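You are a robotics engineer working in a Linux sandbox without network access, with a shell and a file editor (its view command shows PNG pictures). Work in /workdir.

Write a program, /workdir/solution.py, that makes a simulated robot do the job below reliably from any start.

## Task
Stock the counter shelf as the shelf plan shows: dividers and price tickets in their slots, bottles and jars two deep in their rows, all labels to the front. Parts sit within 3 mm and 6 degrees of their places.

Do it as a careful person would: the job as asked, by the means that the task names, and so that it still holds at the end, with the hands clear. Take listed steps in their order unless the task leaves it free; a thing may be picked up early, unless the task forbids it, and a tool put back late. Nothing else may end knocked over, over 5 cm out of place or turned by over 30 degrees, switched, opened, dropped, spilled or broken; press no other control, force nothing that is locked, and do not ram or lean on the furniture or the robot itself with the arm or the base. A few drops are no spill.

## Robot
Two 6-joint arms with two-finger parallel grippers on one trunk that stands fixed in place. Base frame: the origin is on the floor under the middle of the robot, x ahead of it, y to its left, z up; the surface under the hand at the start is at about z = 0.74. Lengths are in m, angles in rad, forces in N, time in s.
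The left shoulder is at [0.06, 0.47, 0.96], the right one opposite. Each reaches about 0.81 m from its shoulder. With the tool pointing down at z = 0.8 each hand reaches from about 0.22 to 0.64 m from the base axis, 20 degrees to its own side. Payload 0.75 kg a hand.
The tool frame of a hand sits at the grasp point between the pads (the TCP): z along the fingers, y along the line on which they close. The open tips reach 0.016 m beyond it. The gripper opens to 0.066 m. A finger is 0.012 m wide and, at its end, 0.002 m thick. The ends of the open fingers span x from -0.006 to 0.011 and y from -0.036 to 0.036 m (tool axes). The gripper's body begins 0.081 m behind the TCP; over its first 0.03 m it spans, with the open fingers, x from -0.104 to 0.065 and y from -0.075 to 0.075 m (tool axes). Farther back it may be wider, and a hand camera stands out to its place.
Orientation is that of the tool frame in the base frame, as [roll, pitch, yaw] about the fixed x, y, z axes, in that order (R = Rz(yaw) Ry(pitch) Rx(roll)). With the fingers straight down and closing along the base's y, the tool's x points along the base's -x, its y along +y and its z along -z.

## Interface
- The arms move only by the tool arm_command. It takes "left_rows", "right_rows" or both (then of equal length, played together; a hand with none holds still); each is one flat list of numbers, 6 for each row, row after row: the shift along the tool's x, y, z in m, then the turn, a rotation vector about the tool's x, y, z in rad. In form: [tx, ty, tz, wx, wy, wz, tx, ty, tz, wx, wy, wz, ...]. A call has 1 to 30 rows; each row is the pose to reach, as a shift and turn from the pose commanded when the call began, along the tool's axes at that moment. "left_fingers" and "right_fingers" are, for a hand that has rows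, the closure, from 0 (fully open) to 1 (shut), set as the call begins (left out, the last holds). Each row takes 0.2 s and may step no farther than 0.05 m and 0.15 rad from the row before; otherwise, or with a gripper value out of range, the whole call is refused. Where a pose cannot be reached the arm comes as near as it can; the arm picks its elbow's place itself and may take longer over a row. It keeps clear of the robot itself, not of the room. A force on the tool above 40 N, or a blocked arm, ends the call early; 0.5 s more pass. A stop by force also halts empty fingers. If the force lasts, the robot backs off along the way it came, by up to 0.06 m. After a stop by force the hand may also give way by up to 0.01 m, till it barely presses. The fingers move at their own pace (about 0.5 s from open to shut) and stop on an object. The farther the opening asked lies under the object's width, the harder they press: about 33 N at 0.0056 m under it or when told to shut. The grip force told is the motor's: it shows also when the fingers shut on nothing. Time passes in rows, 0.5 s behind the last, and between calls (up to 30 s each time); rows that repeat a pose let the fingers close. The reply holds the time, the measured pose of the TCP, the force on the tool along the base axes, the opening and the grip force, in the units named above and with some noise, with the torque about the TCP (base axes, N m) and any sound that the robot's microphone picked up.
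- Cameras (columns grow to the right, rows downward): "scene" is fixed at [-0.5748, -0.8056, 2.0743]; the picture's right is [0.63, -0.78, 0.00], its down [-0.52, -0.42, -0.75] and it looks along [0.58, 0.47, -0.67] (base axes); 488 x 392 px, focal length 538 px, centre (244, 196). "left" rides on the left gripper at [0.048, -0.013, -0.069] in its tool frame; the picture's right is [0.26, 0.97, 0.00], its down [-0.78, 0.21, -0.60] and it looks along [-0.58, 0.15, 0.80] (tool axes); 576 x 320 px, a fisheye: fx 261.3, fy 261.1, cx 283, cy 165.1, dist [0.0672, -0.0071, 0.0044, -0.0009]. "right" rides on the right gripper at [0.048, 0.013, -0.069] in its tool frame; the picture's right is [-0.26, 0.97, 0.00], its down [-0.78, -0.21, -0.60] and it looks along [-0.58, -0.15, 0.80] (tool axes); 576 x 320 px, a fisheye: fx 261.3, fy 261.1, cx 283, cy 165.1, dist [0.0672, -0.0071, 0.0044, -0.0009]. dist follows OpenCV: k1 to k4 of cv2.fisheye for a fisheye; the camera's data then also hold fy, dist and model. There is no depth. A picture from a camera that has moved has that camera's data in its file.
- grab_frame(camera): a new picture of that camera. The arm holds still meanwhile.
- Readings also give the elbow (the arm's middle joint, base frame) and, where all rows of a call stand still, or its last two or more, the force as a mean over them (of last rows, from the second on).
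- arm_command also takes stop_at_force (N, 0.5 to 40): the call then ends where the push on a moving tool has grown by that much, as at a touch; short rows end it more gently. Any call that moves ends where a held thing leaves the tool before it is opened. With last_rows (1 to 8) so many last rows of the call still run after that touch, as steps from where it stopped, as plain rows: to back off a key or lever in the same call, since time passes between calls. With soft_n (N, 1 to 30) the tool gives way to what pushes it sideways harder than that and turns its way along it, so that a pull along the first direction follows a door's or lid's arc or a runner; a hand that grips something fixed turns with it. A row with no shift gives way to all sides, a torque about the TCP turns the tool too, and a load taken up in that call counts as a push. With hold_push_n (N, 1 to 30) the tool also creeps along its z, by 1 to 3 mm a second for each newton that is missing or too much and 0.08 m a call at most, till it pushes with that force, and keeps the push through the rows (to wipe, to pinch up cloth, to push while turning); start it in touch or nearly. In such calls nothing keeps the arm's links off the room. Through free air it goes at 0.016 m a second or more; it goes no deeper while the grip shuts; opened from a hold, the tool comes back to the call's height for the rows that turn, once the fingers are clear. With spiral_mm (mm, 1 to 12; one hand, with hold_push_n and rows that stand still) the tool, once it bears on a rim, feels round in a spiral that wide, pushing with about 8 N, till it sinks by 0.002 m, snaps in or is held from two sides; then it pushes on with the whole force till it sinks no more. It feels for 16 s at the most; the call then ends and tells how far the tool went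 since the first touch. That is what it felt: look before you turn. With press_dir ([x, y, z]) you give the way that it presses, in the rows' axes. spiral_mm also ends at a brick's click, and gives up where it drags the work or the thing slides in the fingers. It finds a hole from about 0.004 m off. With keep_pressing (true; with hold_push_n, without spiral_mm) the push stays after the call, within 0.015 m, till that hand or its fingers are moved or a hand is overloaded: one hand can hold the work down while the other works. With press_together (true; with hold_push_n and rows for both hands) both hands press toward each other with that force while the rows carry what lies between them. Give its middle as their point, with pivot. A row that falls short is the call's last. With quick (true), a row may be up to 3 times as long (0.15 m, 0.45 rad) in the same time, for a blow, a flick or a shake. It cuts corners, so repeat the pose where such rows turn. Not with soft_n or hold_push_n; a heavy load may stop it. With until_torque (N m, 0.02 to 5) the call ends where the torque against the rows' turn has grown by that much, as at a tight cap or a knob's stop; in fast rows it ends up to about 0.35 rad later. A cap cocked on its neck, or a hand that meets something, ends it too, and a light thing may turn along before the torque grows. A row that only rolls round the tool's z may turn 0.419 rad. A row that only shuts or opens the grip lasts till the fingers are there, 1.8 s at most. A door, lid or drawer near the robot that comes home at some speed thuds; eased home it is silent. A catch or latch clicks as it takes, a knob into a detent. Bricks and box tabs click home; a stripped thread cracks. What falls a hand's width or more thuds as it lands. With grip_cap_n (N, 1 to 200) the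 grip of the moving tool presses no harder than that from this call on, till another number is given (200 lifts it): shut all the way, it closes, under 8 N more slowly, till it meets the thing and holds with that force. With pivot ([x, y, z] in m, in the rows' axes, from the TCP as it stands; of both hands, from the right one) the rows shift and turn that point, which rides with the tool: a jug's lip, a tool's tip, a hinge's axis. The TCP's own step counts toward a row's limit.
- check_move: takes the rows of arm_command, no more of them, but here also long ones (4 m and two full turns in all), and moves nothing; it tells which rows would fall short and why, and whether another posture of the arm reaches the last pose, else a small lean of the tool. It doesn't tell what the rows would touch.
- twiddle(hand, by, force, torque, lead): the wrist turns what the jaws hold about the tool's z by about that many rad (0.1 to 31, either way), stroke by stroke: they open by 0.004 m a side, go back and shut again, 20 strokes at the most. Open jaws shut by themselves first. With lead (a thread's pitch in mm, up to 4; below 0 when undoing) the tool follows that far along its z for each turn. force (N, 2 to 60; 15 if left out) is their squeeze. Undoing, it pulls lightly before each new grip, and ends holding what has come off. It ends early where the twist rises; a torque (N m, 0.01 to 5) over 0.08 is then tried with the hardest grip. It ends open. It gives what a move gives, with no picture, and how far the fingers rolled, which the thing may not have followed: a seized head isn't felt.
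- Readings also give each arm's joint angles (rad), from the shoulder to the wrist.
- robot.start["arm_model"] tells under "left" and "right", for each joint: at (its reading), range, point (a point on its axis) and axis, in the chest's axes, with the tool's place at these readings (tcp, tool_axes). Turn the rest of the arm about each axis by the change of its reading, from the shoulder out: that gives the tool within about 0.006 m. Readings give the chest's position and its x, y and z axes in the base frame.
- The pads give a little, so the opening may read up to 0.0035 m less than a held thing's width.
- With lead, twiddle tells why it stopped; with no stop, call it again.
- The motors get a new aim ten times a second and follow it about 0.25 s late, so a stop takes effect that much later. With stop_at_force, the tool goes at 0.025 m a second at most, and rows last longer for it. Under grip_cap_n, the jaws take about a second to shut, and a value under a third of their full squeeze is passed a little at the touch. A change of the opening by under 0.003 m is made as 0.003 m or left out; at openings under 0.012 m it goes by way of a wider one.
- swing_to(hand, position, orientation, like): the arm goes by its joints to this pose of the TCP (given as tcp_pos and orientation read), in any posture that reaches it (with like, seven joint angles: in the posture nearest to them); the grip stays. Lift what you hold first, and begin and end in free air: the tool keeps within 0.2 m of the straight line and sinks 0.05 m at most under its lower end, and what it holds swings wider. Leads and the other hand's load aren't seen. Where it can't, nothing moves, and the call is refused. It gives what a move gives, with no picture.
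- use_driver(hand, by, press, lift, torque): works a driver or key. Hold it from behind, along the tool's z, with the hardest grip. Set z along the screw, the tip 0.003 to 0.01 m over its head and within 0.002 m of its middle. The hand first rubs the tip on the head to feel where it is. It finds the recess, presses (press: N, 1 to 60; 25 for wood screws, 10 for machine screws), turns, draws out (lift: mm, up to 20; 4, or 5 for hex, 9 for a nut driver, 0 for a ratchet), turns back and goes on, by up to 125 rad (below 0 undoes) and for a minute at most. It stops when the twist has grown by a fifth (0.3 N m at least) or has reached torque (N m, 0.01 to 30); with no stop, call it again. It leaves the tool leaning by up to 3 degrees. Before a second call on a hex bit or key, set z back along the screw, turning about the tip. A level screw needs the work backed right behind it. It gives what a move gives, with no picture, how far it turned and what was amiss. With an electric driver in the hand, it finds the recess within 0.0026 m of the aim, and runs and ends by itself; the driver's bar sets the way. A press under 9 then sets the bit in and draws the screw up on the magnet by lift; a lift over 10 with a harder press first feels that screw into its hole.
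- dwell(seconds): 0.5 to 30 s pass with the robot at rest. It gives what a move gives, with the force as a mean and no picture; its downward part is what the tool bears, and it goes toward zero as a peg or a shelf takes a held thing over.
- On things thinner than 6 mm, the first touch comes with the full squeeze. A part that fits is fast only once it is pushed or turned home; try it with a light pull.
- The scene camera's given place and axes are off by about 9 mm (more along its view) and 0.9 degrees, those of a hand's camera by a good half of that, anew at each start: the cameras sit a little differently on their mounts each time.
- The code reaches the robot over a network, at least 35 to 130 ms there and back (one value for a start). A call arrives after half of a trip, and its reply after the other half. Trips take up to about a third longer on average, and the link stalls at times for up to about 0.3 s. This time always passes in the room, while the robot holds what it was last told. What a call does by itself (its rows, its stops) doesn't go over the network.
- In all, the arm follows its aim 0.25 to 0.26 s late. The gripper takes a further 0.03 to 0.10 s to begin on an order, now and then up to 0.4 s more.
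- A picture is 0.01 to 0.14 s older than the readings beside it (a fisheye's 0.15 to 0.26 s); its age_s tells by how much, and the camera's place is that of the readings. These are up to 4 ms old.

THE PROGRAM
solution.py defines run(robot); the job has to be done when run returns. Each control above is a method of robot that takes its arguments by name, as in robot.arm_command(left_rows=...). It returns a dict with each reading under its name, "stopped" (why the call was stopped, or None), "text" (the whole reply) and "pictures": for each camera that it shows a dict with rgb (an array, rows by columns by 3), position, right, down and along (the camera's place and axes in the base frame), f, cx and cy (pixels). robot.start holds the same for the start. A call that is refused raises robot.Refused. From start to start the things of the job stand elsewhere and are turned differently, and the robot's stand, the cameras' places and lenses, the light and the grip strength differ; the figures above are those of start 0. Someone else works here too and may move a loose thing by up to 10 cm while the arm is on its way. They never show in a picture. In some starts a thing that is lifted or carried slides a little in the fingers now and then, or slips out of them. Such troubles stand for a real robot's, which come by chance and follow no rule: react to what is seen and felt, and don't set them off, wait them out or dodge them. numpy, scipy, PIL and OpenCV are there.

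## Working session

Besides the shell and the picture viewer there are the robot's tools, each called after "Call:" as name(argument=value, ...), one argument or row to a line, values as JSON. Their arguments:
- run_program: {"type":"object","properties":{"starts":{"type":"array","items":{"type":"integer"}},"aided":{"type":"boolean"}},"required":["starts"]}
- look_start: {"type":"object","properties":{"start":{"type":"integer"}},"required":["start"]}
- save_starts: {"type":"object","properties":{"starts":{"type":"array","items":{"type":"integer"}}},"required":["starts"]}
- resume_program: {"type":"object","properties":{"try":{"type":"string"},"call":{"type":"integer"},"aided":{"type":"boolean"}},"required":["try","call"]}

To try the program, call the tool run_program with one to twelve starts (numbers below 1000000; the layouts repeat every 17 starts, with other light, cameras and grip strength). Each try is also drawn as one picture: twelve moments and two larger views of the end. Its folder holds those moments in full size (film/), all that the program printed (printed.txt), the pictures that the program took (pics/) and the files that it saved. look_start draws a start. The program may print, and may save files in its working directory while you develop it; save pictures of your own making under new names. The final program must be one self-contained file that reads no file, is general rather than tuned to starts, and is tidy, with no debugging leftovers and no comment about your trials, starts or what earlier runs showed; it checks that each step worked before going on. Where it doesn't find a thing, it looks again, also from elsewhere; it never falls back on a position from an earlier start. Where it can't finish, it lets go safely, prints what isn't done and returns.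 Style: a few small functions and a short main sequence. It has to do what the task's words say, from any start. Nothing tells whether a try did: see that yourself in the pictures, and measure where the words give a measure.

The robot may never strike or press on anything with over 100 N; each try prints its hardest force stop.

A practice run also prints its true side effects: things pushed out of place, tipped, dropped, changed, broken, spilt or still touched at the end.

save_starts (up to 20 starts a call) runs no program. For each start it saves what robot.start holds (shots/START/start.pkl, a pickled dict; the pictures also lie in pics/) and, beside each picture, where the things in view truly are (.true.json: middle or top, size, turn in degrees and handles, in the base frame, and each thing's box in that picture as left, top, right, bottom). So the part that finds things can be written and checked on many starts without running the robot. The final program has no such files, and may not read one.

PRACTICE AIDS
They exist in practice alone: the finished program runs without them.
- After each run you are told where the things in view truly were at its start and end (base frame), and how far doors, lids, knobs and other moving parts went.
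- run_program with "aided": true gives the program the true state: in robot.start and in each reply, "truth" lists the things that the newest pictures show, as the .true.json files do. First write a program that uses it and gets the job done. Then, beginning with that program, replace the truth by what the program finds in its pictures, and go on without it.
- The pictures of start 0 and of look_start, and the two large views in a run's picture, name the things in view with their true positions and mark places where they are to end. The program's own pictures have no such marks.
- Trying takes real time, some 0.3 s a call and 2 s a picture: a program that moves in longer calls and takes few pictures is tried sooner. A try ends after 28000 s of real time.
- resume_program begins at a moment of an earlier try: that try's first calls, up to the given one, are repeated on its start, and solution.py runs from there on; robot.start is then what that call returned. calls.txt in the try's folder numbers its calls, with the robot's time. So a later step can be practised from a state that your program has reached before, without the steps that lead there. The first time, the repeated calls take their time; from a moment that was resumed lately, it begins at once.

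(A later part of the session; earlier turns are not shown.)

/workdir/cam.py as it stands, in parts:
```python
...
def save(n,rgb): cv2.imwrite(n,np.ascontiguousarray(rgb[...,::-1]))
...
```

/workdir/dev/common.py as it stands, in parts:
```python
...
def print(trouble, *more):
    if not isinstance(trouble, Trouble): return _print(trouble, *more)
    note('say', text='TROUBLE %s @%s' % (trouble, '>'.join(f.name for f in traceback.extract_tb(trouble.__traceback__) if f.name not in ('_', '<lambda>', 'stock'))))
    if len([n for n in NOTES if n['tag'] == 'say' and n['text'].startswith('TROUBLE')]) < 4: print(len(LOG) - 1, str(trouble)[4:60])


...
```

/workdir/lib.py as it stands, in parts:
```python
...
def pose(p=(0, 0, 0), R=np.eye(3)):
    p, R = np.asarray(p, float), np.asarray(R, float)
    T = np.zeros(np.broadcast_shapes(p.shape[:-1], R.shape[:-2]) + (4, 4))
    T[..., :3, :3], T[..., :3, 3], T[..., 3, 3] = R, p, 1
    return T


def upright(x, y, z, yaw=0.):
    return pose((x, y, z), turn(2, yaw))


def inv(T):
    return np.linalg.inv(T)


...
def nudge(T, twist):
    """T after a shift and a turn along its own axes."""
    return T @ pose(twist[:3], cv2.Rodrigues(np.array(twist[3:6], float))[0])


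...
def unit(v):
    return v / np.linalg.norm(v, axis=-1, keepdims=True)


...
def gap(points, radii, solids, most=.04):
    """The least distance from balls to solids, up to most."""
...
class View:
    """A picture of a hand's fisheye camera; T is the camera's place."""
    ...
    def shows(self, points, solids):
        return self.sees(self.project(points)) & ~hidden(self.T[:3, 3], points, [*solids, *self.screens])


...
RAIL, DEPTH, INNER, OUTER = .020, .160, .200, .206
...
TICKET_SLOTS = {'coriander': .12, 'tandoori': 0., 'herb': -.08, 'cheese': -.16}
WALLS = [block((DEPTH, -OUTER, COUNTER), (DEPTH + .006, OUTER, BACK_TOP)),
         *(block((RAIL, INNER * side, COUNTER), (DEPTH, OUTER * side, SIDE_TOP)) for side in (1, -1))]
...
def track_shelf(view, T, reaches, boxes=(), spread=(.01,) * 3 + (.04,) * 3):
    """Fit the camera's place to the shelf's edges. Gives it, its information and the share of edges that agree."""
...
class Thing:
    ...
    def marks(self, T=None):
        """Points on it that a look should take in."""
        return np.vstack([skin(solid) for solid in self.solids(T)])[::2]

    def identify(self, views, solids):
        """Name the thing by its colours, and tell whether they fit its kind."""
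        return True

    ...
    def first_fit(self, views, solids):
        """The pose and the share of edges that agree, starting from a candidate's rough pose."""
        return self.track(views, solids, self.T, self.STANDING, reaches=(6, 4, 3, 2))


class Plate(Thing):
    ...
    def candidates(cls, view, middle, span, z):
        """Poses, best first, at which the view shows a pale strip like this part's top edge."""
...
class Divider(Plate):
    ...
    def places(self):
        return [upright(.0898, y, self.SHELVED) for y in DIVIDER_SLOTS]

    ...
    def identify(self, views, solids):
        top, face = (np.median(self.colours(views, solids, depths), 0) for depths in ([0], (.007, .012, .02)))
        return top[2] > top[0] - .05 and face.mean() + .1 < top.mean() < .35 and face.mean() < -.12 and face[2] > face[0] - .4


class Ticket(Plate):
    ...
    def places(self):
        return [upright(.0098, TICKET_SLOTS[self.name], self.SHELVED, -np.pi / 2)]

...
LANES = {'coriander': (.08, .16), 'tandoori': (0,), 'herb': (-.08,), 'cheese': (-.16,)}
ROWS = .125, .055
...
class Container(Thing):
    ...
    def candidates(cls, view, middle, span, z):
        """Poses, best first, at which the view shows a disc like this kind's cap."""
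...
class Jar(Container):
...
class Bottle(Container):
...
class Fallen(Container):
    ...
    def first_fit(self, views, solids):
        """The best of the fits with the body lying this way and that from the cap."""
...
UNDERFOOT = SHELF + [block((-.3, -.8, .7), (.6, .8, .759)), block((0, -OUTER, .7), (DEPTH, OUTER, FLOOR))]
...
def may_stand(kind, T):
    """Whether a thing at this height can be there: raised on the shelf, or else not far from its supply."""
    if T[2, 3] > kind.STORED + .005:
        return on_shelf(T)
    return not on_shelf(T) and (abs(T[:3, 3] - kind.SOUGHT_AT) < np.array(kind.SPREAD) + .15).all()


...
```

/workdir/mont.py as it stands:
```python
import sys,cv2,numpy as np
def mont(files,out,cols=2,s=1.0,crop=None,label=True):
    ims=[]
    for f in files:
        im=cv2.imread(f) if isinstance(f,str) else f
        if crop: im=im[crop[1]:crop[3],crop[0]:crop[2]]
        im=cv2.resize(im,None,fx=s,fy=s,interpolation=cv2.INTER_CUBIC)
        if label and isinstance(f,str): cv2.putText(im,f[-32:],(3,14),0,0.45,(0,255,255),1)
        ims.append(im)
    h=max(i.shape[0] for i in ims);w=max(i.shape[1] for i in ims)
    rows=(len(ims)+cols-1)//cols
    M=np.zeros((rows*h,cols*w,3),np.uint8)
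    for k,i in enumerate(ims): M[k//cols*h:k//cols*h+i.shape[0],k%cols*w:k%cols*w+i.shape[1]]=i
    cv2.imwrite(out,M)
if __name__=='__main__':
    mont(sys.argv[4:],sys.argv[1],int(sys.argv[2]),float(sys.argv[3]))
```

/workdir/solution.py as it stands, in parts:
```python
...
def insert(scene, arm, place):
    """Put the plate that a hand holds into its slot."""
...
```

View /workdir/tmp/a.png

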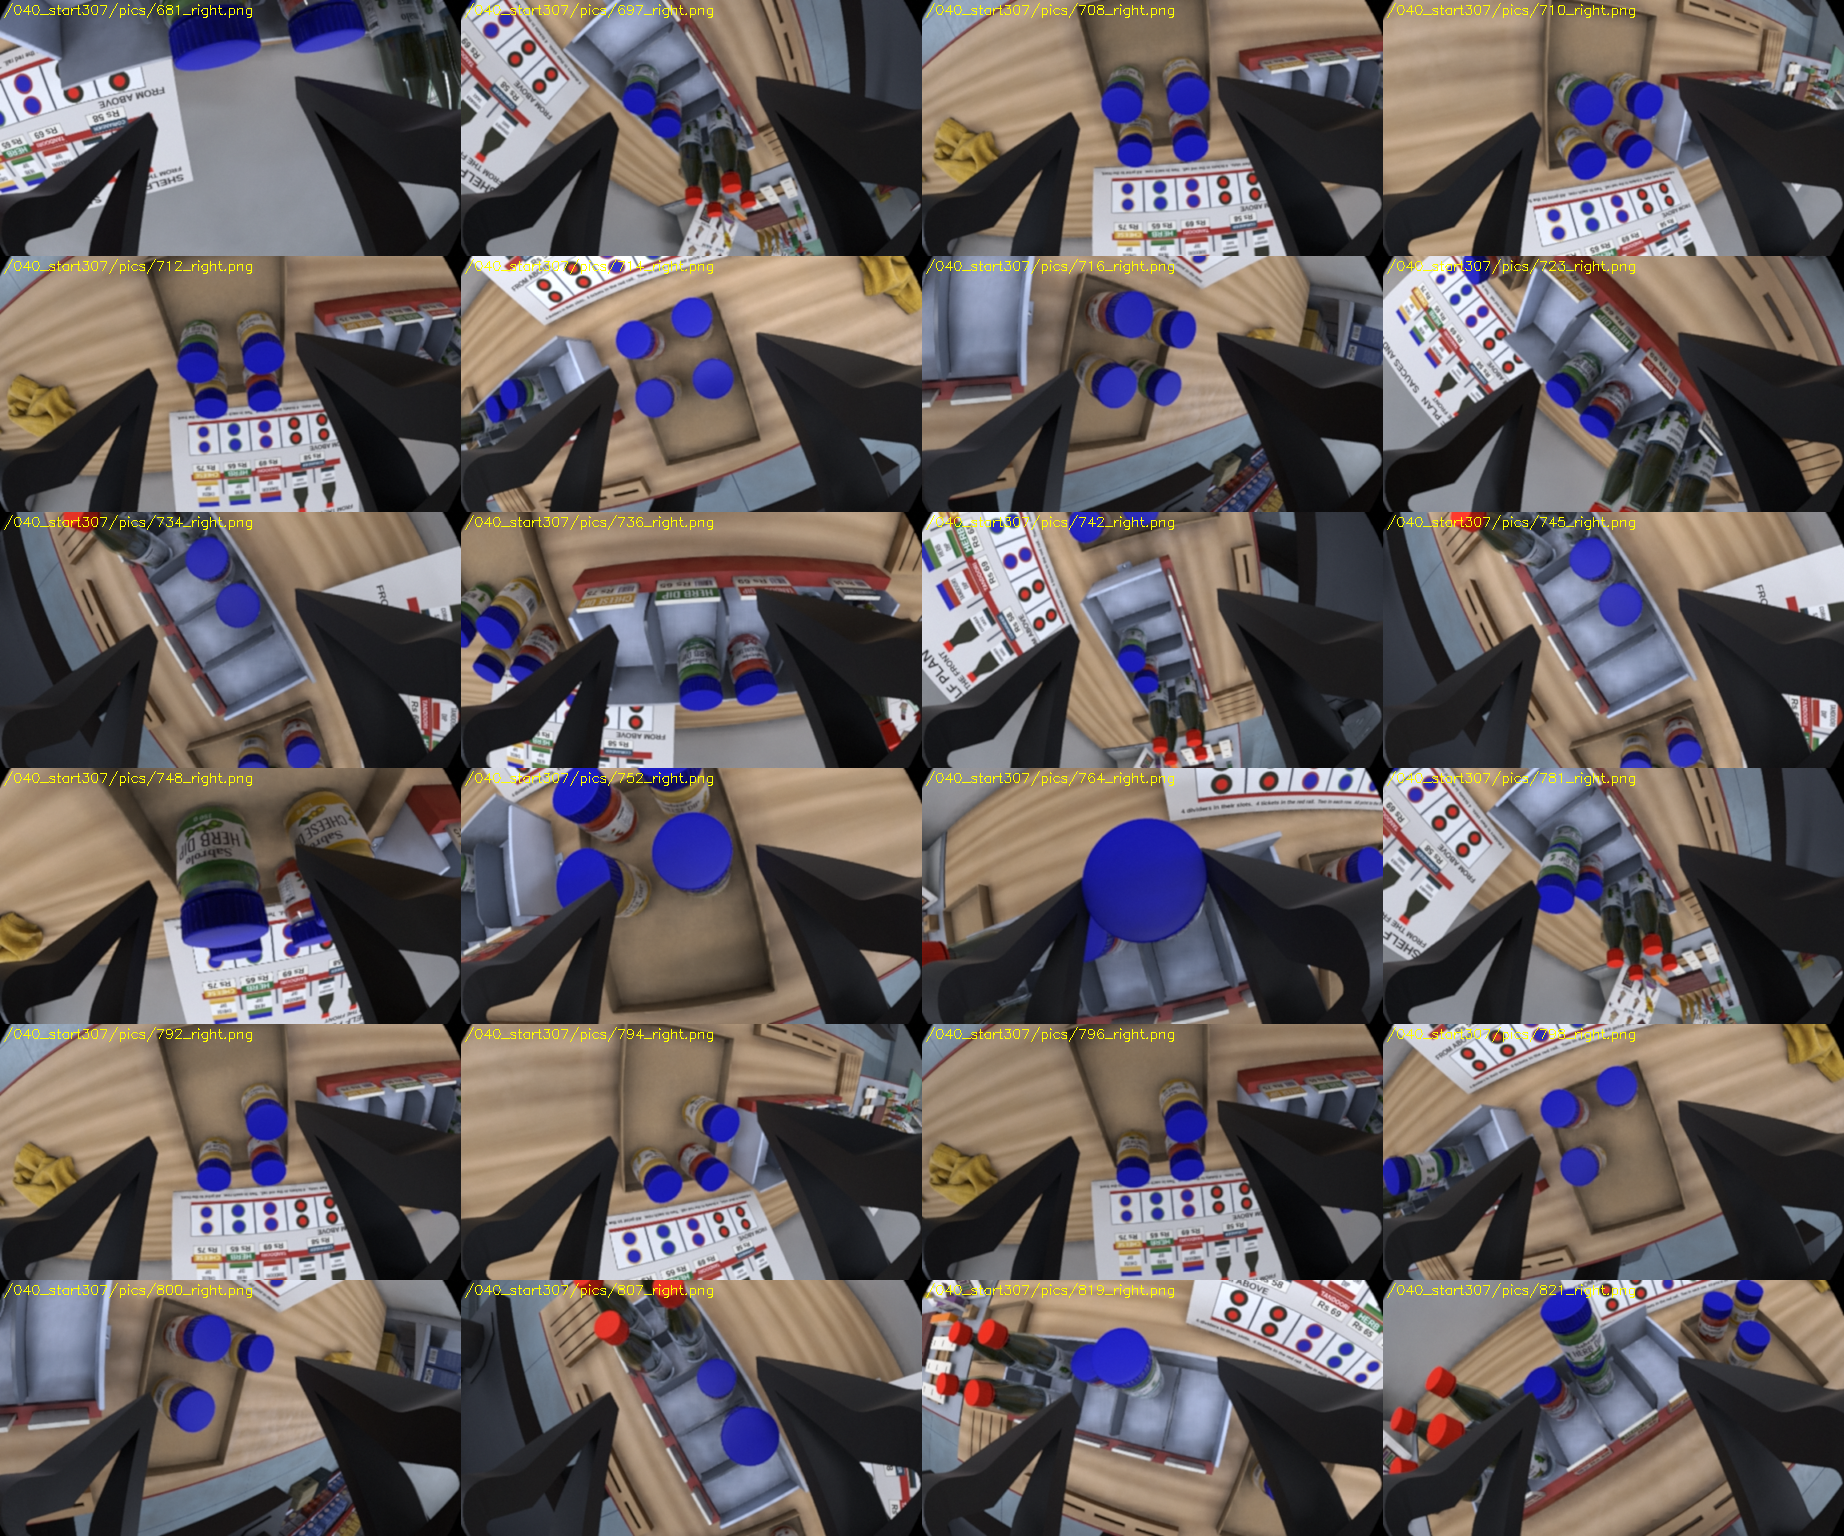

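```bash
cd /workdir && export OMP_NUM_THREADS=1 OPENBLAS_NUM_THREADS=1; pkill -f tmp/m7.py; (nohup python3 tmp/m7.py '040_start3[01][0-9]' > tmp/m7_040.txt 2>&1 &); grep -n "^class Container" -A135 solution.py; grep -n "^class Jar" -A40 solution.py
```

```text
1118:class Container(Thing):
1119-    """A bottle or a jar, with a coloured cap."""
1120-    STANDING, HELD = (.005, .005, .0007, .001, .001, 1e-4), (.0015, .0015, .01, .008, .008, 1e-4)
1121-    AS_SEEN, LIFT, HEAVY, TAKEN_AT = (.002, .002, .002, .005, .005, 1e-4), .065, True, .011
1122-
1123-    def places(self):
1124-        return [upright(x, y, self.SHELVED, -np.pi / 2) for x in ROWS for y in LANES[self.name]]
1125-
1126-    def solids(self, T=None):
1127-        return [column(radius, low, high, self.T if T is None else T) for radius, low, high in self.PROFILE]
1128-
1129-    @classmethod
1130-    def grasps(cls):
1131-        """Tool poses with the pads on two sides, by tilt and roll and then by heading, and a cost for each tilt and roll."""
1132-        tilt, roll = lattice(np.radians(np.arange(0, 91, 10)), (0, np.pi)).T
1133-        R = aim(np.arange(TURNS) * 2 * np.pi / TURNS, tilt[:, None], roll[:, None])
1134-        return pose(-cls.TAKEN_AT * Z - R @ PAD, R), .1 * abs(tilt - .7)
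1135-
1136-    def cap_edges(self, eye):
1137-        toward, half = np.arctan2(eye[1], eye[0]), np.arccos(min(self.CAP / np.hypot(*eye[:2]), 1))
1138-        angles = np.linspace(-np.pi, np.pi, int(self.CAP * 1600), endpoint=False)
1139-        near = abs(angles) < half
1140-        out = [rim(self.CAP - .0003, -.0003, toward + angles[~near if eye[2] > 0 else near], (-1, -.1), self.TINT)]
1141-        if half:
1142-            out += [rim(self.CAP, -self.SKIRT, toward + angles[abs(angles) < half - .3], (0, 1), self.TINT),
1143-                    *flanks(eye, self.CAP, -.003, .003 - self.SKIRT, 5, self.TINT)]
1144-        return out
1145-
1146-    def edges(self, eye):
1147-        out = self.cap_edges(eye)
1148-        top, bottom = self.LABEL
1149-        if np.hypot(*eye[:2]) > self.RADIUS + .4 * (eye[2] - top):
1150-            out += [*flanks(eye, self.RADIUS + .0002, top - .002, bottom - .006, 12, (0, 0, 0)),
1151-                    rim(self.RADIUS, top, np.arctan2(eye[1], eye[0]) + np.linspace(-1, 1, 15), (0, -1), (0, .3, .7))]
1152-        return np.vstack(out)
1153-
1154-    def unwrap(self, view, heights, solids):
1155-        """The colours all round the body, degree by degree from behind, and how well each of them shows."""
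1156-        out = turn(2, np.radians(np.arange(360) + .5)) @ Y
1157-        points = apply(self.T, out * self.RADIUS + Z * heights[:, None, None])
1158-        to_eye = view.T[:3, 3] - points
1159-        facing = (unit(to_eye) * (out @ self.T[:3, :3].T)).sum(-1).clip(.15) - .15
1160-        return sample(view.rgb, view.project(points)) + 8, facing / np.linalg.norm(to_eye, axis=-1) * view.shows(points, solids)
1161-
1162-    def ink(self, view, solids):
1163-        """How much darker than the paper the label is, in eight rows, and how well each place shows."""
1164-        rgb, weight = self.unwrap(view, np.linspace(*self.LABEL, 36)[2:-2], solids)
1165-        light = np.float32(np.log(rgb @ (.25, .25, .5)))
1166-        paper = cv2.blur(cv2.dilate(light * (weight > 0), np.ones((17, 9))), (9, 5))
1167-        dark = np.sqrt((paper - light).clip(.04, .9)).reshape(8, 4, 360).mean(1)
1168-        return gaussian_filter1d(dark, 1, mode='wrap'), weight.reshape(8, 4, 360).min(1)
1169-
1170-    def read_label(self, views, solids=()):
1171-        """The turn about its axis by which the label's print stands off this pose, and how well the print matches.
1172-        The outline is fitted to each view first, since a shift sideways would pass for a turn."""
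1173-        pattern = np.array([[SHADES.index(c) for c in row] for row in LABELS[self.name]], float)
1174-        pattern = gaussian_filter1d(pattern.repeat(3, 1), 1.2, mode='wrap')
1175-        patterns = np.array([np.roll(pattern, shift, 1) for shift in range(-180, 180)])
1176-        score, total = np.zeros(360), 1e-9
1177-        for view in views:
1178-            ink, weight = type(self)(self.track([view], solids, self.T, self.AS_SEEN)[0]).ink(view, solids)
1179-            a, b = (x - (x * weight).sum(-1, keepdims=True) / (weight.sum(-1, keepdims=True) + 1e-9) for x in (patterns, ink))
1180-            match = (a * b * weight).sum((1, 2)) / np.sqrt((a * a * weight).sum((1, 2)) * (b * b * weight).sum() + 1e-9)
1181-            score, total = score + match * weight.sum() * min((weight > 0).sum() / 500, 1), total + weight.sum()
1182-        return np.radians(score.argmax() - self.FRONT), score.max() / total
1183-
1184-    @classmethod
1185-    def candidates(cls, view, middle, span, z):
1186-        """Poses, best first, at which the view shows a disc like this kind's cap."""
1187-        image, radius = view.from_above(middle, span, z), cls.CAP * 1000
1188-        free = image[..., 3].copy()
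1189-        tint = cls.tinted(image[..., :3] + 8) * free
1190-        reach = np.hypot(*np.indices((81, 81)) - 40)
1191-        disc, ring = np.float32(reach < radius - 1), np.float32(abs(reach - radius - 3) < 2)
1192-        inside = cv2.filter2D(tint, -1, disc / disc.sum())
1193-        covered = inside / (cv2.filter2D(free, -1, disc / disc.sum()) + 1e-3)
1194-        score = covered - .5 * cv2.filter2D(tint, -1, ring / ring.sum())
1195-        out = []
1196-        peaks = np.argwhere((score == cv2.dilate(score, np.ones((21, 21)))) & (score > .62) & (covered > .9) & (inside > .5))
1197-        for v, u in sorted(peaks, key=lambda peak: -score[tuple(peak)]):
1198-            T = upright(*middle[:2] - span + (u / 1000, v / 1000), z)
1199-            if all(np.linalg.norm(T - other) > 2 * cls.RADIUS - .01 for other in out):
1200-                out.append(T)
1201-        return out
1202-
1203-
1204-class Jar(Container):
1205-    RADIUS, HEIGHT, CAP, SKIRT, STORED, SHELVED, TINT = .027, .088, .026, .021, .832, .858, (-.4, -.3, .7)
1206-    PROFILE, LABEL, FRONT = [(RADIUS, -HEIGHT, 0)], (-.039, -.070), 180.1
1207-    COUNT, ALIKE, SOUGHT_AT, SPREAD = 6, 6, (.03, -.36, .82), (.12, .08, 0)
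1208-    GRIPPED, OPENING, WEIGHT = .051, OPEN, 2.3
1209-    SEEN_FROM = (-.5, .3, 1), (-.4, -.6, 1), (-1, 0, 1), (0, 0, 1), (0, .7, 1)
1210-    # The logarithms of red to green and of green to blue in each dip.
1211-    HUES = {'tandoori': (1, .35), 'herb': (-.45, 1), 'cheese': (.35, 1)}
1212-
1213-    def identify(self, views, solids):
1214-        heights = np.r_[np.arange(-.038, -.026, .002), np.arange(-.079, -.072, .002)]
1215-        rgb, weight = (np.concatenate(part) for part in zip(*(self.unwrap(view, heights, solids) for view in views)))
1216-        hue = -np.diff(np.log(rgb))
1217-        hue = (hue * (weight * (hue ** 2).sum(-1) * (rgb.argmin(-1) == 2))[..., None]).sum((0, 1))
1218-        self.name = max(self.HUES, key=lambda name: hue @ unit(np.array(self.HUES[name])))
1219-        return True
1220-
1221-    @staticmethod
1222-    def tinted(rgb):
1223-        return rgb[..., 2] > 1.8 * rgb[..., :2].max(-1)
1224-
1225-
1226-class Bottle(Container):
1227-    RADIUS, HEIGHT, CAP, SKIRT, STORED, SHELVED, TINT = .0235, .196, .0148, .022, .940, .966, (.7, -.4, -.3)
1228-    PROFILE, LABEL, FRONT = [(RADIUS, -HEIGHT, -.055), (.019, -.055, -.035), (CAP, -.035, 0)], (-.113, -.166), 179
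1229-    COUNT, ALIKE, SOUGHT_AT, SPREAD = 4, 4, (.2, .31, .92), (.09, .08, 0)
1230-    GRIPPED, OPENING, WEIGHT = .028, .048, 3.2
1231-    SEEN_FROM = (-.6, -.3, 1), (-1, .4, .8), (-.7, -.7, .7), (-.2, 0, 1), (-1, 0, .5)
1232-
1233-    def identify(self, views, solids):
1234-        self.name = 'coriander'
1235-        return True
1236-
1237-    @staticmethod
1238-    def tinted(rgb):
1239-        return (rgb[..., 0] > 2 * rgb[..., 1:].max(-1)) & (rgb[..., 0] > 90)
1240-
1241-
1242-class Fallen(Container):
1243-    """A container that lies on the counter, with its own y upward. It is taken round its body, where it balances."""
1244-    STANDING, HELD, TWISTS, OPENING = (.008, .003, .008, .04, .15, 1e-4), Plate.HELD, PLANE_TWISTS, OPEN
1245-    COUNT, SOUGHT_AT, SPREAD = 1, (0, 0, COUNTER), (.15, .6, 0)
1246-    SEEN_FROM = (0, 0, 1), (-.7, 0, 1), (-.3, .6, 1), (-.3, -.6, 1), (.2, 0, 1)
1247-
1248-    @classmethod
1249-    def candidates(cls, view, middle, span, z):
1250-        """Places, best first, at which the view shows a patch of the cap's colour."""
1251-        image = view.from_above(middle, span, z)
1252-        score = cv2.GaussianBlur(cls.tinted(image[..., :3] + 8) * image[..., 3], (0, 0), cls.CAP * 500)
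1253-        peaks = np.argwhere((score == cv2.dilate(score, np.ones((31, 31)))) & (score > .4))
1204:class Jar(Container):
1205-    RADIUS, HEIGHT, CAP, SKIRT, STORED, SHELVED, TINT = .027, .088, .026, .021, .832, .858, (-.4, -.3, .7)
1206-    PROFILE, LABEL, FRONT = [(RADIUS, -HEIGHT, 0)], (-.039, -.070), 180.1
1207-    COUNT, ALIKE, SOUGHT_AT, SPREAD = 6, 6, (.03, -.36, .82), (.12, .08, 0)
1208-    GRIPPED, OPENING, WEIGHT = .051, OPEN, 2.3
1209-    SEEN_FROM = (-.5, .3, 1), (-.4, -.6, 1), (-1, 0, 1), (0, 0, 1), (0, .7, 1)
1210-    # The logarithms of red to green and of green to blue in each dip.
1211-    HUES = {'tandoori': (1, .35), 'herb': (-.45, 1), 'cheese': (.35, 1)}
1212-
1213-    def identify(self, views, solids):
1214-        heights = np.r_[np.arange(-.038, -.026, .002), np.arange(-.079, -.072, .002)]
1215-        rgb, weight = (np.concatenate(part) for part in zip(*(self.unwrap(view, heights, solids) for view in views)))
1216-        hue = -np.diff(np.log(rgb))
1217-        hue = (hue * (weight * (hue ** 2).sum(-1) * (rgb.argmin(-1) == 2))[..., None]).sum((0, 1))
1218-        self.name = max(self.HUES, key=lambda name: hue @ unit(np.array(self.HUES[name])))
1219-        return True
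1220-
1221-    @staticmethod
1222-    def tinted(rgb):
1223-        return rgb[..., 2] > 1.8 * rgb[..., :2].max(-1)
1224-
1225-
1226-class Bottle(Container):
1227-    RADIUS, HEIGHT, CAP, SKIRT, STORED, SHELVED, TINT = .0235, .196, .0148, .022, .940, .966, (.7, -.4, -.3)
1228-    PROFILE, LABEL, FRONT = [(RADIUS, -HEIGHT, -.055), (.019, -.055, -.035), (CAP, -.035, 0)], (-.113, -.166), 179
1229-    COUNT, ALIKE, SOUGHT_AT, SPREAD = 4, 4, (.2, .31, .92), (.09, .08, 0)
1230-    GRIPPED, OPENING, WEIGHT = .028, .048, 3.2
1231-    SEEN_FROM = (-.6, -.3, 1), (-1, .4, .8), (-.7, -.7, .7), (-.2, 0, 1), (-1, 0, .5)
1232-
1233-    def identify(self, views, solids):
1234-        self.name = 'coriander'
1235-        return True
1236-
1237-    @staticmethod
1238-    def tinted(rgb):
1239-        return (rgb[..., 0] > 2 * rgb[..., 1:].max(-1)) & (rgb[..., 0] > 90)
1240-
1241-
1242-class Fallen(Container):
1243-    """A container that lies on the counter, with its own y upward. It is taken round its body, where it balances."""
1244-    STANDING, HELD, TWISTS, OPENING = (.008, .003, .008, .04, .15, 1e-4), Plate.HELD, PLANE_TWISTS, OPEN
```

```bash
cd /workdir && python3 - <<'E'
import sys; sys.path.insert(0,'.')
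from mont import mont
import glob
P='runs/040_start307/pics/'
n=[656,657,667,668,672,674,676,678,681,693,697,700,703,705,720,723,726,728,731,739]
mont([glob.glob(P+'%03d_*.png'%k)[0] for k in n],'tmp/a.png',4,.75)
E
grep -n "^def lower" -A32 solution.py; grep -n "^def pick" -A45 solution.py; grep -n "^WALLS\|^UNDERFOOT\|^FIXTURES" solution.py
```

```text
1804:def lower(arm, tool):
1805-    """Bring the load to rest with this tool pose and let go. It is not pressed down, since the joints would give and shift it."""
1806-    thing, foot = arm.load, apply(arm.hold, (0, 0, -arm.load.HEIGHT))
1807-    arm.line(arm.drawn_in(lifted(thing, tool), .604))
1808-    arm.line(shifted(tool, Z * .01), .008)
1809-    arm.settle(arm.joints(tool), foot, (.0008, .0008, .0018), 14)
1810-    standing = upright(*apply(arm.T, foot)[:2], thing.target[2, 3], yaw_of(thing.T))
1811-    release(arm)
1812-    thing.T = standing
1813-
1814-
1815-def standing_pose(scene, arm, place):
1816-    """The tool's pose that stands the load on a place: upright and with its label as the place asks, as nearly as the arm can."""
1817-    thing = arm.load
1818-    swing, as_it_hangs = lattice(np.radians(np.arange(-25, 26)), (0, 1)).T
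1819-    R = turn(2, swing) @ np.where(as_it_hangs[:, None, None], thing.T[:3, :3], turn(2, yaw_of(thing.T)))
1820-    tools = pose(place[:3, 3] + .002 * Z + (R[:, :, 2] - Z) * thing.HEIGHT, R) @ inv(arm.hold)
1821-    leans = arm.joints(np.array([tools, lifted(thing, tools)]))[..., 1].min(0)
1822-    unfit = (strain(arm, tools, thing, FIXTURES + scene.goods(thing)) > 1) | (arm.overload(arm.q, thing) > 0) & (leans < arm.target[1] - .01)
1823-    wrong = abs(wrap(yaw_of(inv(place) @ thing.T) + swing))
1824-    return tools[np.argmin(np.where(unfit, 9 + abs(swing) - as_it_hangs, wrong + .04 * as_it_hangs))]
1825-
1826-
1827-def set_down(scene, arm, place):
1828-    """Stand a container on a place."""
1829-    thing = arm.load
1830-    carry(scene, arm, lifted(thing, place))
1831-    standing = place @ inv(arm.hold)
1832-    read_label(scene, thing, inspect(scene, arm, place, (standing, backed_off(standing))))
1833-    lower(arm, standing_pose(scene, arm, place))
1834-
1835-
1836-def put_away(scene, arm):
1715:def pick(scene, arm, thing, grasp):
1716-    scene.park(arm.other)
1717-    take(scene, arm, thing, grasp)
1718-    arm.rise(thing.LIFT)
1719-
1720-
1721-def carry(scene, arm, T):
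1722-    """Bring the load to this pose."""
1723-    scene.park(arm.other)
1724-    arm.go(arm.joints(arm.drawn_in(T @ inv(arm.hold), .604)), scene.obstacles(arm))
1725-
1726-
1727-def release(arm, away=None):
1728-    """Open a hand and draw it back, or shift it by away."""
1729-    thing, arm.load, T = arm.load, None, arm.T
1730-    arm.grip(thing.OPENING)
1731-    arm.line(arm.drawn_in(backed_off(T) if away is None else shifted(T, away), .604), .008)
1732-
1733-
1734-def hand_over(scene, giver, place, passes):
1735-    """Pass a plate to the other hand, which takes it as suits its slot and the hand-overs that are to follow."""
1736-    thing, taker, (grasps, costs) = giver.load, giver.other, grasps_of(giver.load)
1737-    carry(scene, giver, meeting_place(scene))
1738-    inspect(scene, giver)
1739-    costs = taking_costs(giver, giver.q, thing, thing.T, grasps, onward_costs(scene, taker, thing, place, passes, grasps, costs))
1740-    if costs.min() == np.inf:
1741-        raise Trouble(f'the {taker.name} hand cannot take the {thing} over')
1742-    take(scene, taker, thing, grasps[costs.argmin()])
1743-    release(giver, .08 * giver.side * Y + .015 * Z)
1744-
1745-
1746-def bear_down(arm, tool, point, deepest):
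1747-    """Lower a point of the tool frame through its place till it bears on something with a few newtons, or is this deep."""
1748-    free = arm.miss(arm.target, point)[2]
1749-    for depth in np.arange(-.001, deepest + .008, .0015):
1750-        arm.follow([arm.raised(tool, -depth)])
1751-        trailing = arm.miss(arm.target, point)[2]
1752-        if trailing > max(free, 0) + .0025 or depth - trailing > deepest:
1753-            break
1754-
1755-
1756-def slide_in(arm, slot):
1757-    """Lower one corner of a plate into a slot. If it lands on the rim, sweep it across with the arm's upright joint alone, which keeps
1758-    the pressure on, till it drops in. Then draw it to the slot's end, lower the other corner and push. Tells whether it went in."""
1759-    thing = arm.load
1760-    tool, corner, along = entry(thing, slot, arm.hold, thing.DIP)
662:WALLS = [block((DEPTH, -OUTER, COUNTER), (DEPTH + .006, OUTER, BACK_TOP)),
1279:FIXTURES = BARE + [block((-.3, -.8, .7), (.6, .8, FLOOR))]
1280:UNDERFOOT = SHELF + [block((-.3, -.8, .7), (.6, .8, .759)), block((0, -OUTER, .7), (DEPTH, OUTER, FLOOR))]
```

View /workdir/tmp/a.png

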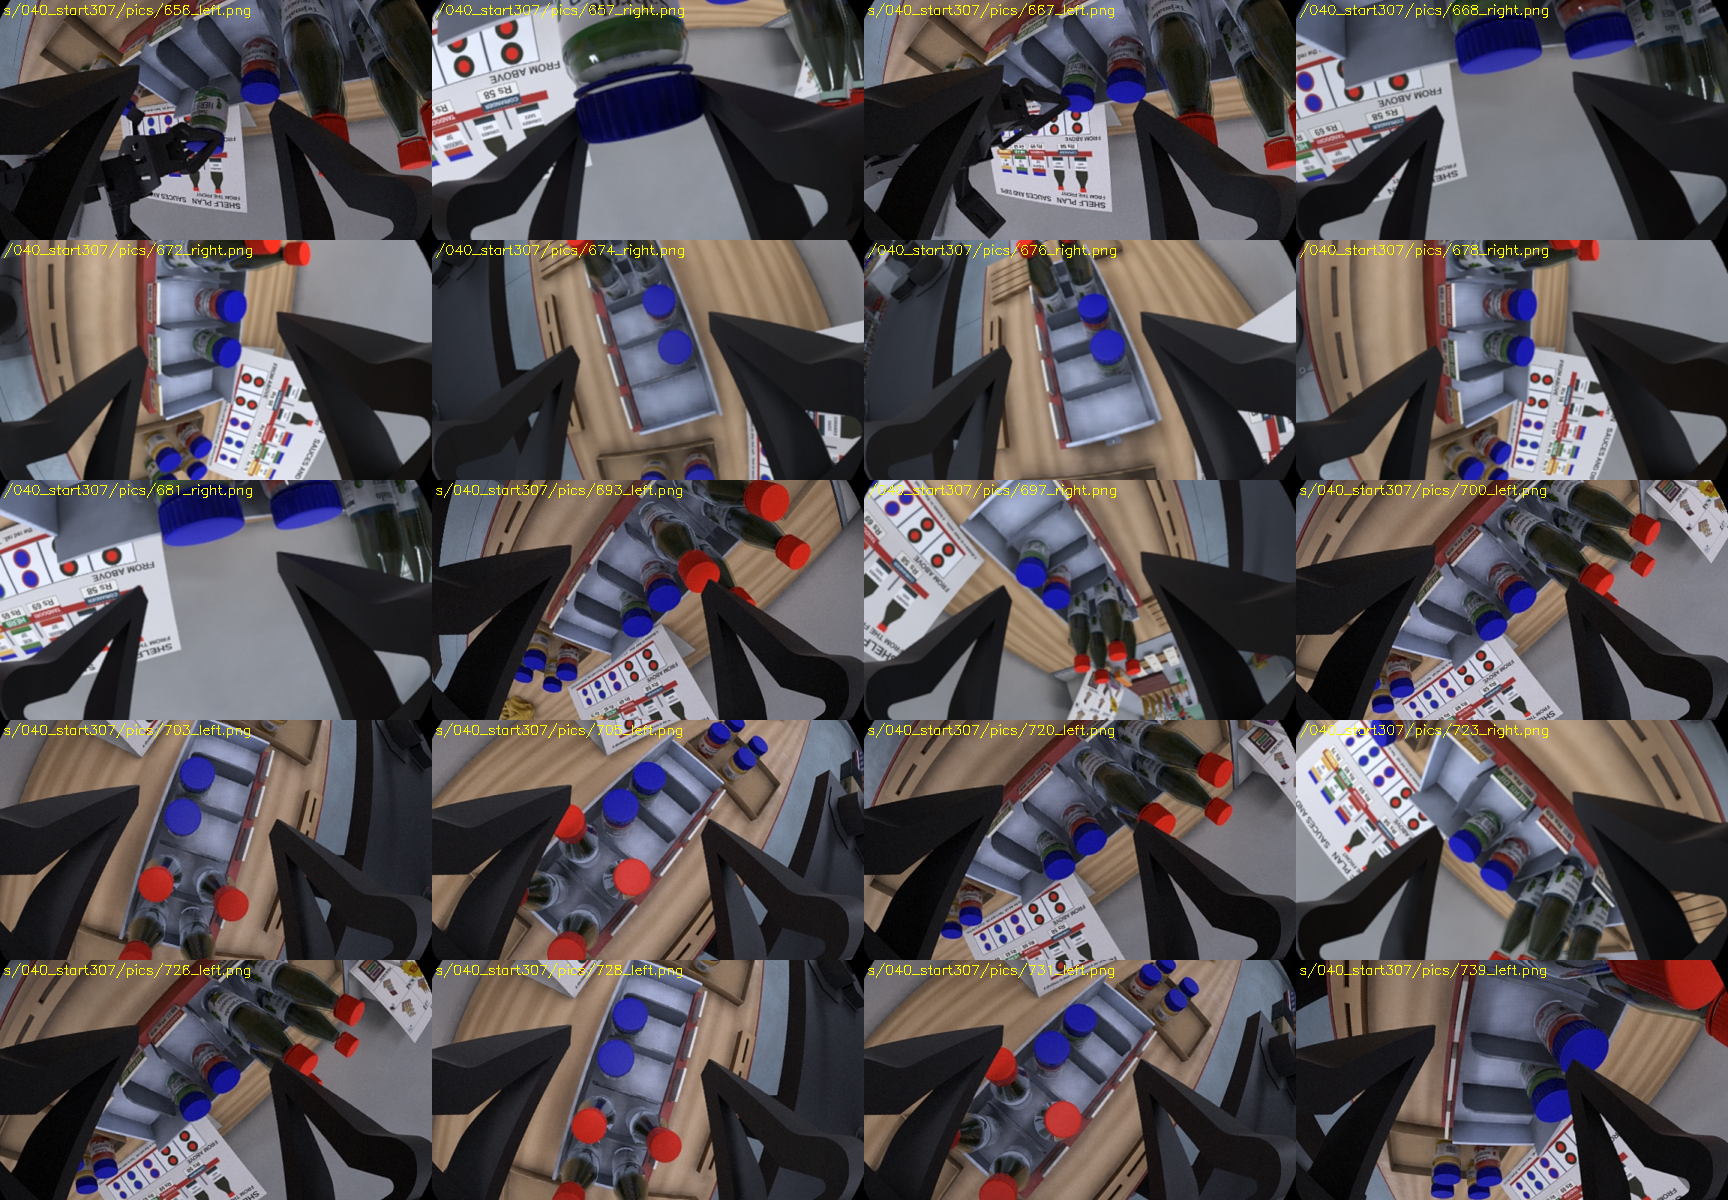

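```bash
cd /workdir && export OMP_NUM_THREADS=1 OPENBLAS_NUM_THREADS=1 && grep -n "def marks" -A8 solution.py; grep -n "^def on_shelf" -A6 solution.py; sed -n 655,670p solution.py; cat > tmp/r307.py <<'E'
import sys,glob,os,json,pickle
sys.path.insert(0,'.')
from lib import *
from PIL import Image
class Fake:
    def __init__(s,side,T):
        along, right = unit(np.array([-.577, .153 * side, .802])), np.array([.256 * side, .967, 0])
        right = unit(right - along * (right @ along))
        s.mount = pose((.048, -.013 * side, -.0695), np.c_[right, np.cross(along, right), along])
        s.q=0; s.opening=.066; s.other=s; s.cam=T
    def solids(s): return []
    def tool(s,q): return s.cam@inv(s.mount)
o=np.array((430,25))/1000
others=[Jar(upright(ROWS[0],0,Jar.SHELVED,-np.pi/2),'tandoori')]+[Bottle(upright(x,y,Bottle.SHELVED),'coriander') for x in ROWS for y in LANES['coriander']]
others+=[Divider(p) for p in Divider(None).places()]+[Ticket(Ticket(None,n).places()[0],n) for n in TICKET_SLOTS]
goods=[s for t in others for s in t.solids()]
def load(k):
    p=glob.glob('runs/040_start307/pics/%03d_*.png'%k)[0]
    d=json.load(open(p[:-3]+'json')); d['rgb']=np.array(Image.open(p).convert('RGB'))
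    R=np.c_[d['right'],d['down'],d['along']]; u,_,vt=np.linalg.svd(R)
    T=inv(upright(*o,0))@pose(d['position'],u@vt)
    v=View(d,Fake(1 if 'left' in p else -1,T))
    f='tmp/r307_%d.npy'%k
    if os.path.exists(f): v.T=np.load(f); return v
    best=(0,None)
    for rx in np.radians([-4,-2,0,2,4]):
        for ry in np.radians([-4,-2,0,2,4]):
            T1,_,sh=track_shelf(v,nudge(T,np.r_[0,0,0,rx,ry,0]),(8,5,3,2),goods)
            if sh>best[0]: best=(sh,T1)
    T1,_,sh=track_shelf(v,best[1],(3,2,2),goods); v.T=T1; print(k,round(sh,2),flush=True); np.save(f,T1)
    return v
if __name__=='__main__':
    views=[load(k) for k in (693,697,700,703,705)]
    middle=np.array((DEPTH/2,0,Jar.SHELVED))
    for v in views:
        for T in Jar.candidates(v,middle,.28,Jar.SHELVED):
            t=Jar(T); ok=may_stand(Jar,T); shows=v.shows(T[None,:3,3],UNDERFOOT+goods)[0]
            t.T,sh=t.first_fit(views,UNDERFOOT+goods)
            m=t.marks(); t.identify(views,UNDERFOOT+goods)
            print(np.round(T[:3,3],4),ok,shows,'->',np.round(t.T[:3,3],4),round(sh,2),'gap',round(float(gap(m,np.zeros(len(m)),goods)),4),round(float(gap(m,np.zeros(len(m)),WALLS)),4),t.name)
E
time python3 tmp/r307.py; cat tmp/m7_040.txt
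```

```text
873:    def marks(self, T=None):
874-        """Points on it that a look should take in."""
875-        return np.vstack([skin(solid) for solid in self.solids(T)])[::2]
876-
877-    def identify(self, views, solids):
878-        """Name the thing by its colours, and tell whether they fit its kind."""
879-        return True
880-
881-    def visible_edges(self, view, T, solids):
1283:def on_shelf(T):
1284-    return -.012 < T[0, 3] < DEPTH + .02 and abs(T[1, 3]) < OUTER + .012
1285-
1286-
1287-def apart(A, B):
1288-    return np.linalg.norm((A - B)[:2, 3])
1289-

# ---------------------------------------------------------------- the shelf, and calibration on it

COUNTER, FLOOR, RAIL_TOP, SIDE_TOP, BACK_TOP = .740, .770, .782, .815, .8395
RAIL, DEPTH, INNER, OUTER = .020, .160, .200, .206
DIVIDER_SLOTS = (.12, .04, -.04, -.12)
TICKET_SLOTS = {'coriander': .12, 'tandoori': 0., 'herb': -.08, 'cheese': -.16}
WALLS = [block((DEPTH, -OUTER, COUNTER), (DEPTH + .006, OUTER, BACK_TOP)),
         *(block((RAIL, INNER * side, COUNTER), (DEPTH, OUTER * side, SIDE_TOP)) for side in (1, -1))]
SHELF = WALLS + [block((0, -OUTER, COUNTER), (RAIL, OUTER, RAIL_TOP - .001))]
REDDER, LESS_RED, DARKER, LIGHTER, ANY = (0, -.6, -.4), (1, 0, 0), (-.4, -.3, -.3), (.4, .3, .3), (0, 0, 0)


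def slot_edges(eye, middle, half, counts, colour):
    out = []
    for axis in (0, 1):
693 0.68
697 0.62
700 0.69
703 0.78
705 0.5
[ 0.126 -0.07   0.858] True True -> [ 0.1261 -0.0707  0.8595] 0.71 gap 0.0017 0.0069 herb
[ 0.125 -0.002  0.858] True True -> [ 0.1249 -0.0014  0.8591] 0.72 gap -0.006 0.0081 tandoori
[ 0.077 -0.251  0.858] False True -> [ 0.0801 -0.2433  0.8578] 0.17 gap 0.04 0.0103 tandoori
[ 0.126 -0.068  0.858] True True -> [ 0.1261 -0.0707  0.8594] 0.77 gap 0.0017 0.0069 herb
[ 0.116 -0.012  0.858] True True -> [ 0.1204 -0.0087  0.8589] 0.13 gap -0.0141 0.0127 tandoori
[ 0.125 -0.071  0.858] True True -> [ 0.1261 -0.0706  0.8594] 0.74 gap 0.0016 0.0069 herb
[ 0.067 -0.27   0.858] False True -> [ 0.0676 -0.2732  0.8583] 0.25 gap 0.04 0.04 tandoori
[ 0.123 -0.002  0.858] True True -> [ 0.1248 -0.0014  0.8591] 0.71 gap -0.0061 0.0082 tandoori
[ 0.125 -0.002  0.858] True True -> [ 0.1249 -0.0014  0.8591] 0.72 gap -0.006 0.0081 tandoori
[ 0.126 -0.071  0.858] True True -> [ 0.1261 -0.0706  0.8595] 0.74 gap 0.0016 0.0069 herb
[ 0.125 -0.004  0.858] True True -> [ 0.1248 -0.0014  0.859 ] 0.7 gap -0.0061 0.0082 tandoori
[ 0.126 -0.073  0.858] True True -> [ 0.1261 -0.0707  0.8595] 0.74 gap 0.0017 0.0069 herb
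[ 0.094 -0.258  0.858] False True -> [ 0.0933 -0.2648  0.8586] 0.2 gap 0.04 0.0318 tandoori
[ 0.022 -0.251  0.858] False True -> [ 0.0267 -0.2428  0.858 ] 0.19 gap 0.0295 0.0098 cheese
306 6 | tF 0.7 mm +1°(0.68,n1029) -34°(0.63,n789) | cF 0.5 mm -0°(0.74,n858)
real	0m5.798s
user	0m5.590s
sys	0m0.086s
```

```bash
cd /workdir; ls -ld --time-style=full-iso tmp/final_040.py tmp/final_038.py runs/039_start281 runs/039_start294 runs/038_start289 runs/038_start300 runs/040_start3* | awk '{print $6,substr($7,1,8),$9}'; ls -l --time-style=full-iso runs/040_start306/pics | sort -k7 | sed -n '2p;$p'; cat tmp/m7_040.txt; ps aux | grep m7 | head; grep -n "^def skin" -A14 solution.py; grep -n "^def gap" -A22 solution.py; grep -n "vacant(\|free_places(" solution.py; grep -n "vacant\|> .002" src/*.py; sed -n 1253,1278p solution.py
```

```text
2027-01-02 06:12:39 runs/038_start289
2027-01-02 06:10:32 runs/038_start300
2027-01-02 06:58:07 runs/039_start281
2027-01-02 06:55:37 runs/039_start294
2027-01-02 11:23:24 runs/040_start306
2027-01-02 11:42:13 runs/040_start307
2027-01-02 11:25:43 runs/040_start308
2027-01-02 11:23:21 runs/040_start309
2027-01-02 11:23:04 runs/040_start310
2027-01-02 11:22:31 runs/040_start311
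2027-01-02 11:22:42 runs/040_start312
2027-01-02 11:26:54 runs/040_start313
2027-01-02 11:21:50 runs/040_start314
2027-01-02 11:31:02 runs/040_start315
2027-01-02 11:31:04 runs/040_start316
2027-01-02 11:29:35 runs/040_start317
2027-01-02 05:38:54 tmp/final_038.py
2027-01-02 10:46:07 tmp/final_040.py
-rw-r--r-- 1 agent agent    274 1970-01-01 00:00:00.000000000 +0000 000_left.json
-rw-r--r-- 1 agent agent 281194 1970-01-01 00:00:00.000000000 +0000 833_right.png
306 6 | tF 0.7 mm +1°(0.68,n1029) -34°(0.63,n789) | cF 0.5 mm -0°(0.74,n858)
307 6 | tF 1.2 mm +130°(0.54,n613) +1°(0.58,n563) | cF 1.1 mm +16°(0.76,n693) +170°(0.58,n659)
308 6 | tF 1.0 mm -1°(0.71,n1047) -0°(0.55,n1042) +1°(0.53,n977) | cF 1.3 mm -0°(0.65,n995) +1°(0.73,n712)
309 7 | tF 1.3 mm -0°(0.59,n1032) +1°(0.73,n938) | cF 0.4 mm -3°(0.52,n1004) -62°(0.53,n677)
310 6 | tF 0.6 mm +1°(0.69,n1038) -0°(0.52,n963) -9°(0.45,n796) | cF 1.8 mm -1°(0.65,n950) -0°(0.51,n913)
agent    11964  0.0  0.0   4320  2668 ?        S    21:23   0:00 grep m7
121:def skin(solid):
122-    """Points spread over a solid's surface."""
123-    T, half, radius = solid
124-    grid = lattice(np.linspace(-1, 1, 3 if radius else 5), (-1, 0, 1), (-1, 0, 1))
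125-    return apply(T, grid * half + radius * unit(grid * (1, 1, 0) + 1e-9))
126-
127-
128-def distance(points, solid):
129-    T, half, radius = solid
130-    if not half.any():
131-        return np.linalg.norm(points - T[:3, 3], axis=-1) - radius
132-    d = abs((points - T[:3, 3]) @ T[:3, :3]) - half
133-    side = np.hypot(np.maximum(d[..., 0], 0), np.maximum(d[..., 1], 0)) - radius
134-    return np.hypot(np.maximum(side, 0), np.maximum(d[..., 2], 0)) + np.minimum(np.maximum(side, d[..., 2]), 0)
135-
137:def gap(points, radii, solids, most=.04):
138-    """The least distance from balls to solids, up to most."""
139-    out = np.full(points.shape[:-2], most)
140-    if points.size:
141-        low, high = points.reshape((-1,) + points.shape[-2:]).min(0), points.reshape((-1,) + points.shape[-2:]).max(0)
142-        for T, half, radius in solids:
143-            size = abs(T[:3, :3]) @ half + radius + most + radii[:, None]
144-            near = ((low < T[:3, 3] + size) & (high > T[:3, 3] - size)).all(1)
145-            if near.any():
146-                out = np.minimum(out, (distance(points[..., near, :], (T, half, radius)) - radii[near]).min(-1))
147-    return out
148-
149-
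150-def hidden(eye, points, solids):
151-    """Which points lie behind one of the solids, as seen from eye."""
152-    out = np.zeros(np.broadcast_shapes(np.shape(eye), points.shape)[:-1], bool)
153-    for T, half, radius in solids:
154-        start, way = (eye - T[:3, 3]) @ T[:3, :3], (points - eye) @ T[:3, :3] + 1e-12
155-        size = half + (radius, radius, 0 if half.any() else radius)
156-        a, b = (-size - start) / way, (size - start) / way
157-        enter, leave = np.minimum(a, b), np.maximum(a, b)
158-        if radius:
159-            flat = (way[..., :2] ** 2).sum(-1)
1325:    def vacant(self, place, thing):
1328:    def free_places(self, thing):
1329:        return [place for place in thing.places() if self.vacant(place, thing)]
1334:        return [p for p in (*lattice(ROWS, sum(LANES.values(), ()), [thing.SHELVED]), *spots) if self.vacant(pose(p), thing)]
1534:    if thing.name == other.name or not (scene.free_places(thing) and scene.free_places(other)):
1536:    tools, solids = scene.free_places(other)[0] @ grasps_of(other)[0], FIXTURES + scene.goods(other)
1541:    return not room(solids + thing.solids(scene.free_places(thing)[0])) and room(solids)
1852:    free = scene.free_places(thing)
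src/g_scene.py:50:    def vacant(self, place, thing):
src/g_scene.py:54:        return [place for place in thing.places() if self.vacant(place, thing)]
src/g_scene.py:59:        return [p for p in (*lattice(ROWS, sum(LANES.values(), ()), [thing.SHELVED]), *spots) if self.vacant(pose(p), thing)]
src/g_scene.py:105:            if (len(out) < count and found[thing] > .5 and gap(marks, np.zeros(len(marks)), known + WALLS) > .002
src/h_plan.py:37:    return (smooth(lift) and arm.clearance(lift, thing.OPENING, solids).min() > .002
        peaks = np.argwhere((score == cv2.dilate(score, np.ones((31, 31)))) & (score > .4))
        return [upright(*middle[:2] - span + (u / 1000, v / 1000), z) for v, u in sorted(peaks, key=lambda peak: -score[tuple(peak)])]

    def first_fit(self, views, solids):
        """The best of the fits with the body lying this way and that from the cap."""
        fits = []
        for yaw in np.radians(np.arange(0, 360, 20)):
            lying = type(self)(self.T @ pose(R=turn(2, yaw) @ turn(0, np.pi / 2)) @ pose(Z * self.SKIRT / 2))
            fits.append(lying.track(views, solids, lying.T, self.STANDING, lying.search(views, solids, lying.T, self.TWISTS)))
        return max(fits, key=lambda fit: fit[1])


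class FallenJar(Fallen, Jar):
    GRIPPED, TAKEN_AT = .053, .046


class FallenBottle(Fallen, Bottle):
    GRIPPED, TAKEN_AT = .046, .115


KINDS, FALLEN = (Divider, Ticket, Bottle, Jar), {Bottle: FallenBottle, Jar: FallenJar}


# ---------------------------------------------------------------- the scene

BARE = SHELF + [block((-.3, -.8, .7), (.6, .8, COUNTER + .006)), block((.25, -.8, .7), (.6, .15, 1.02))]
```

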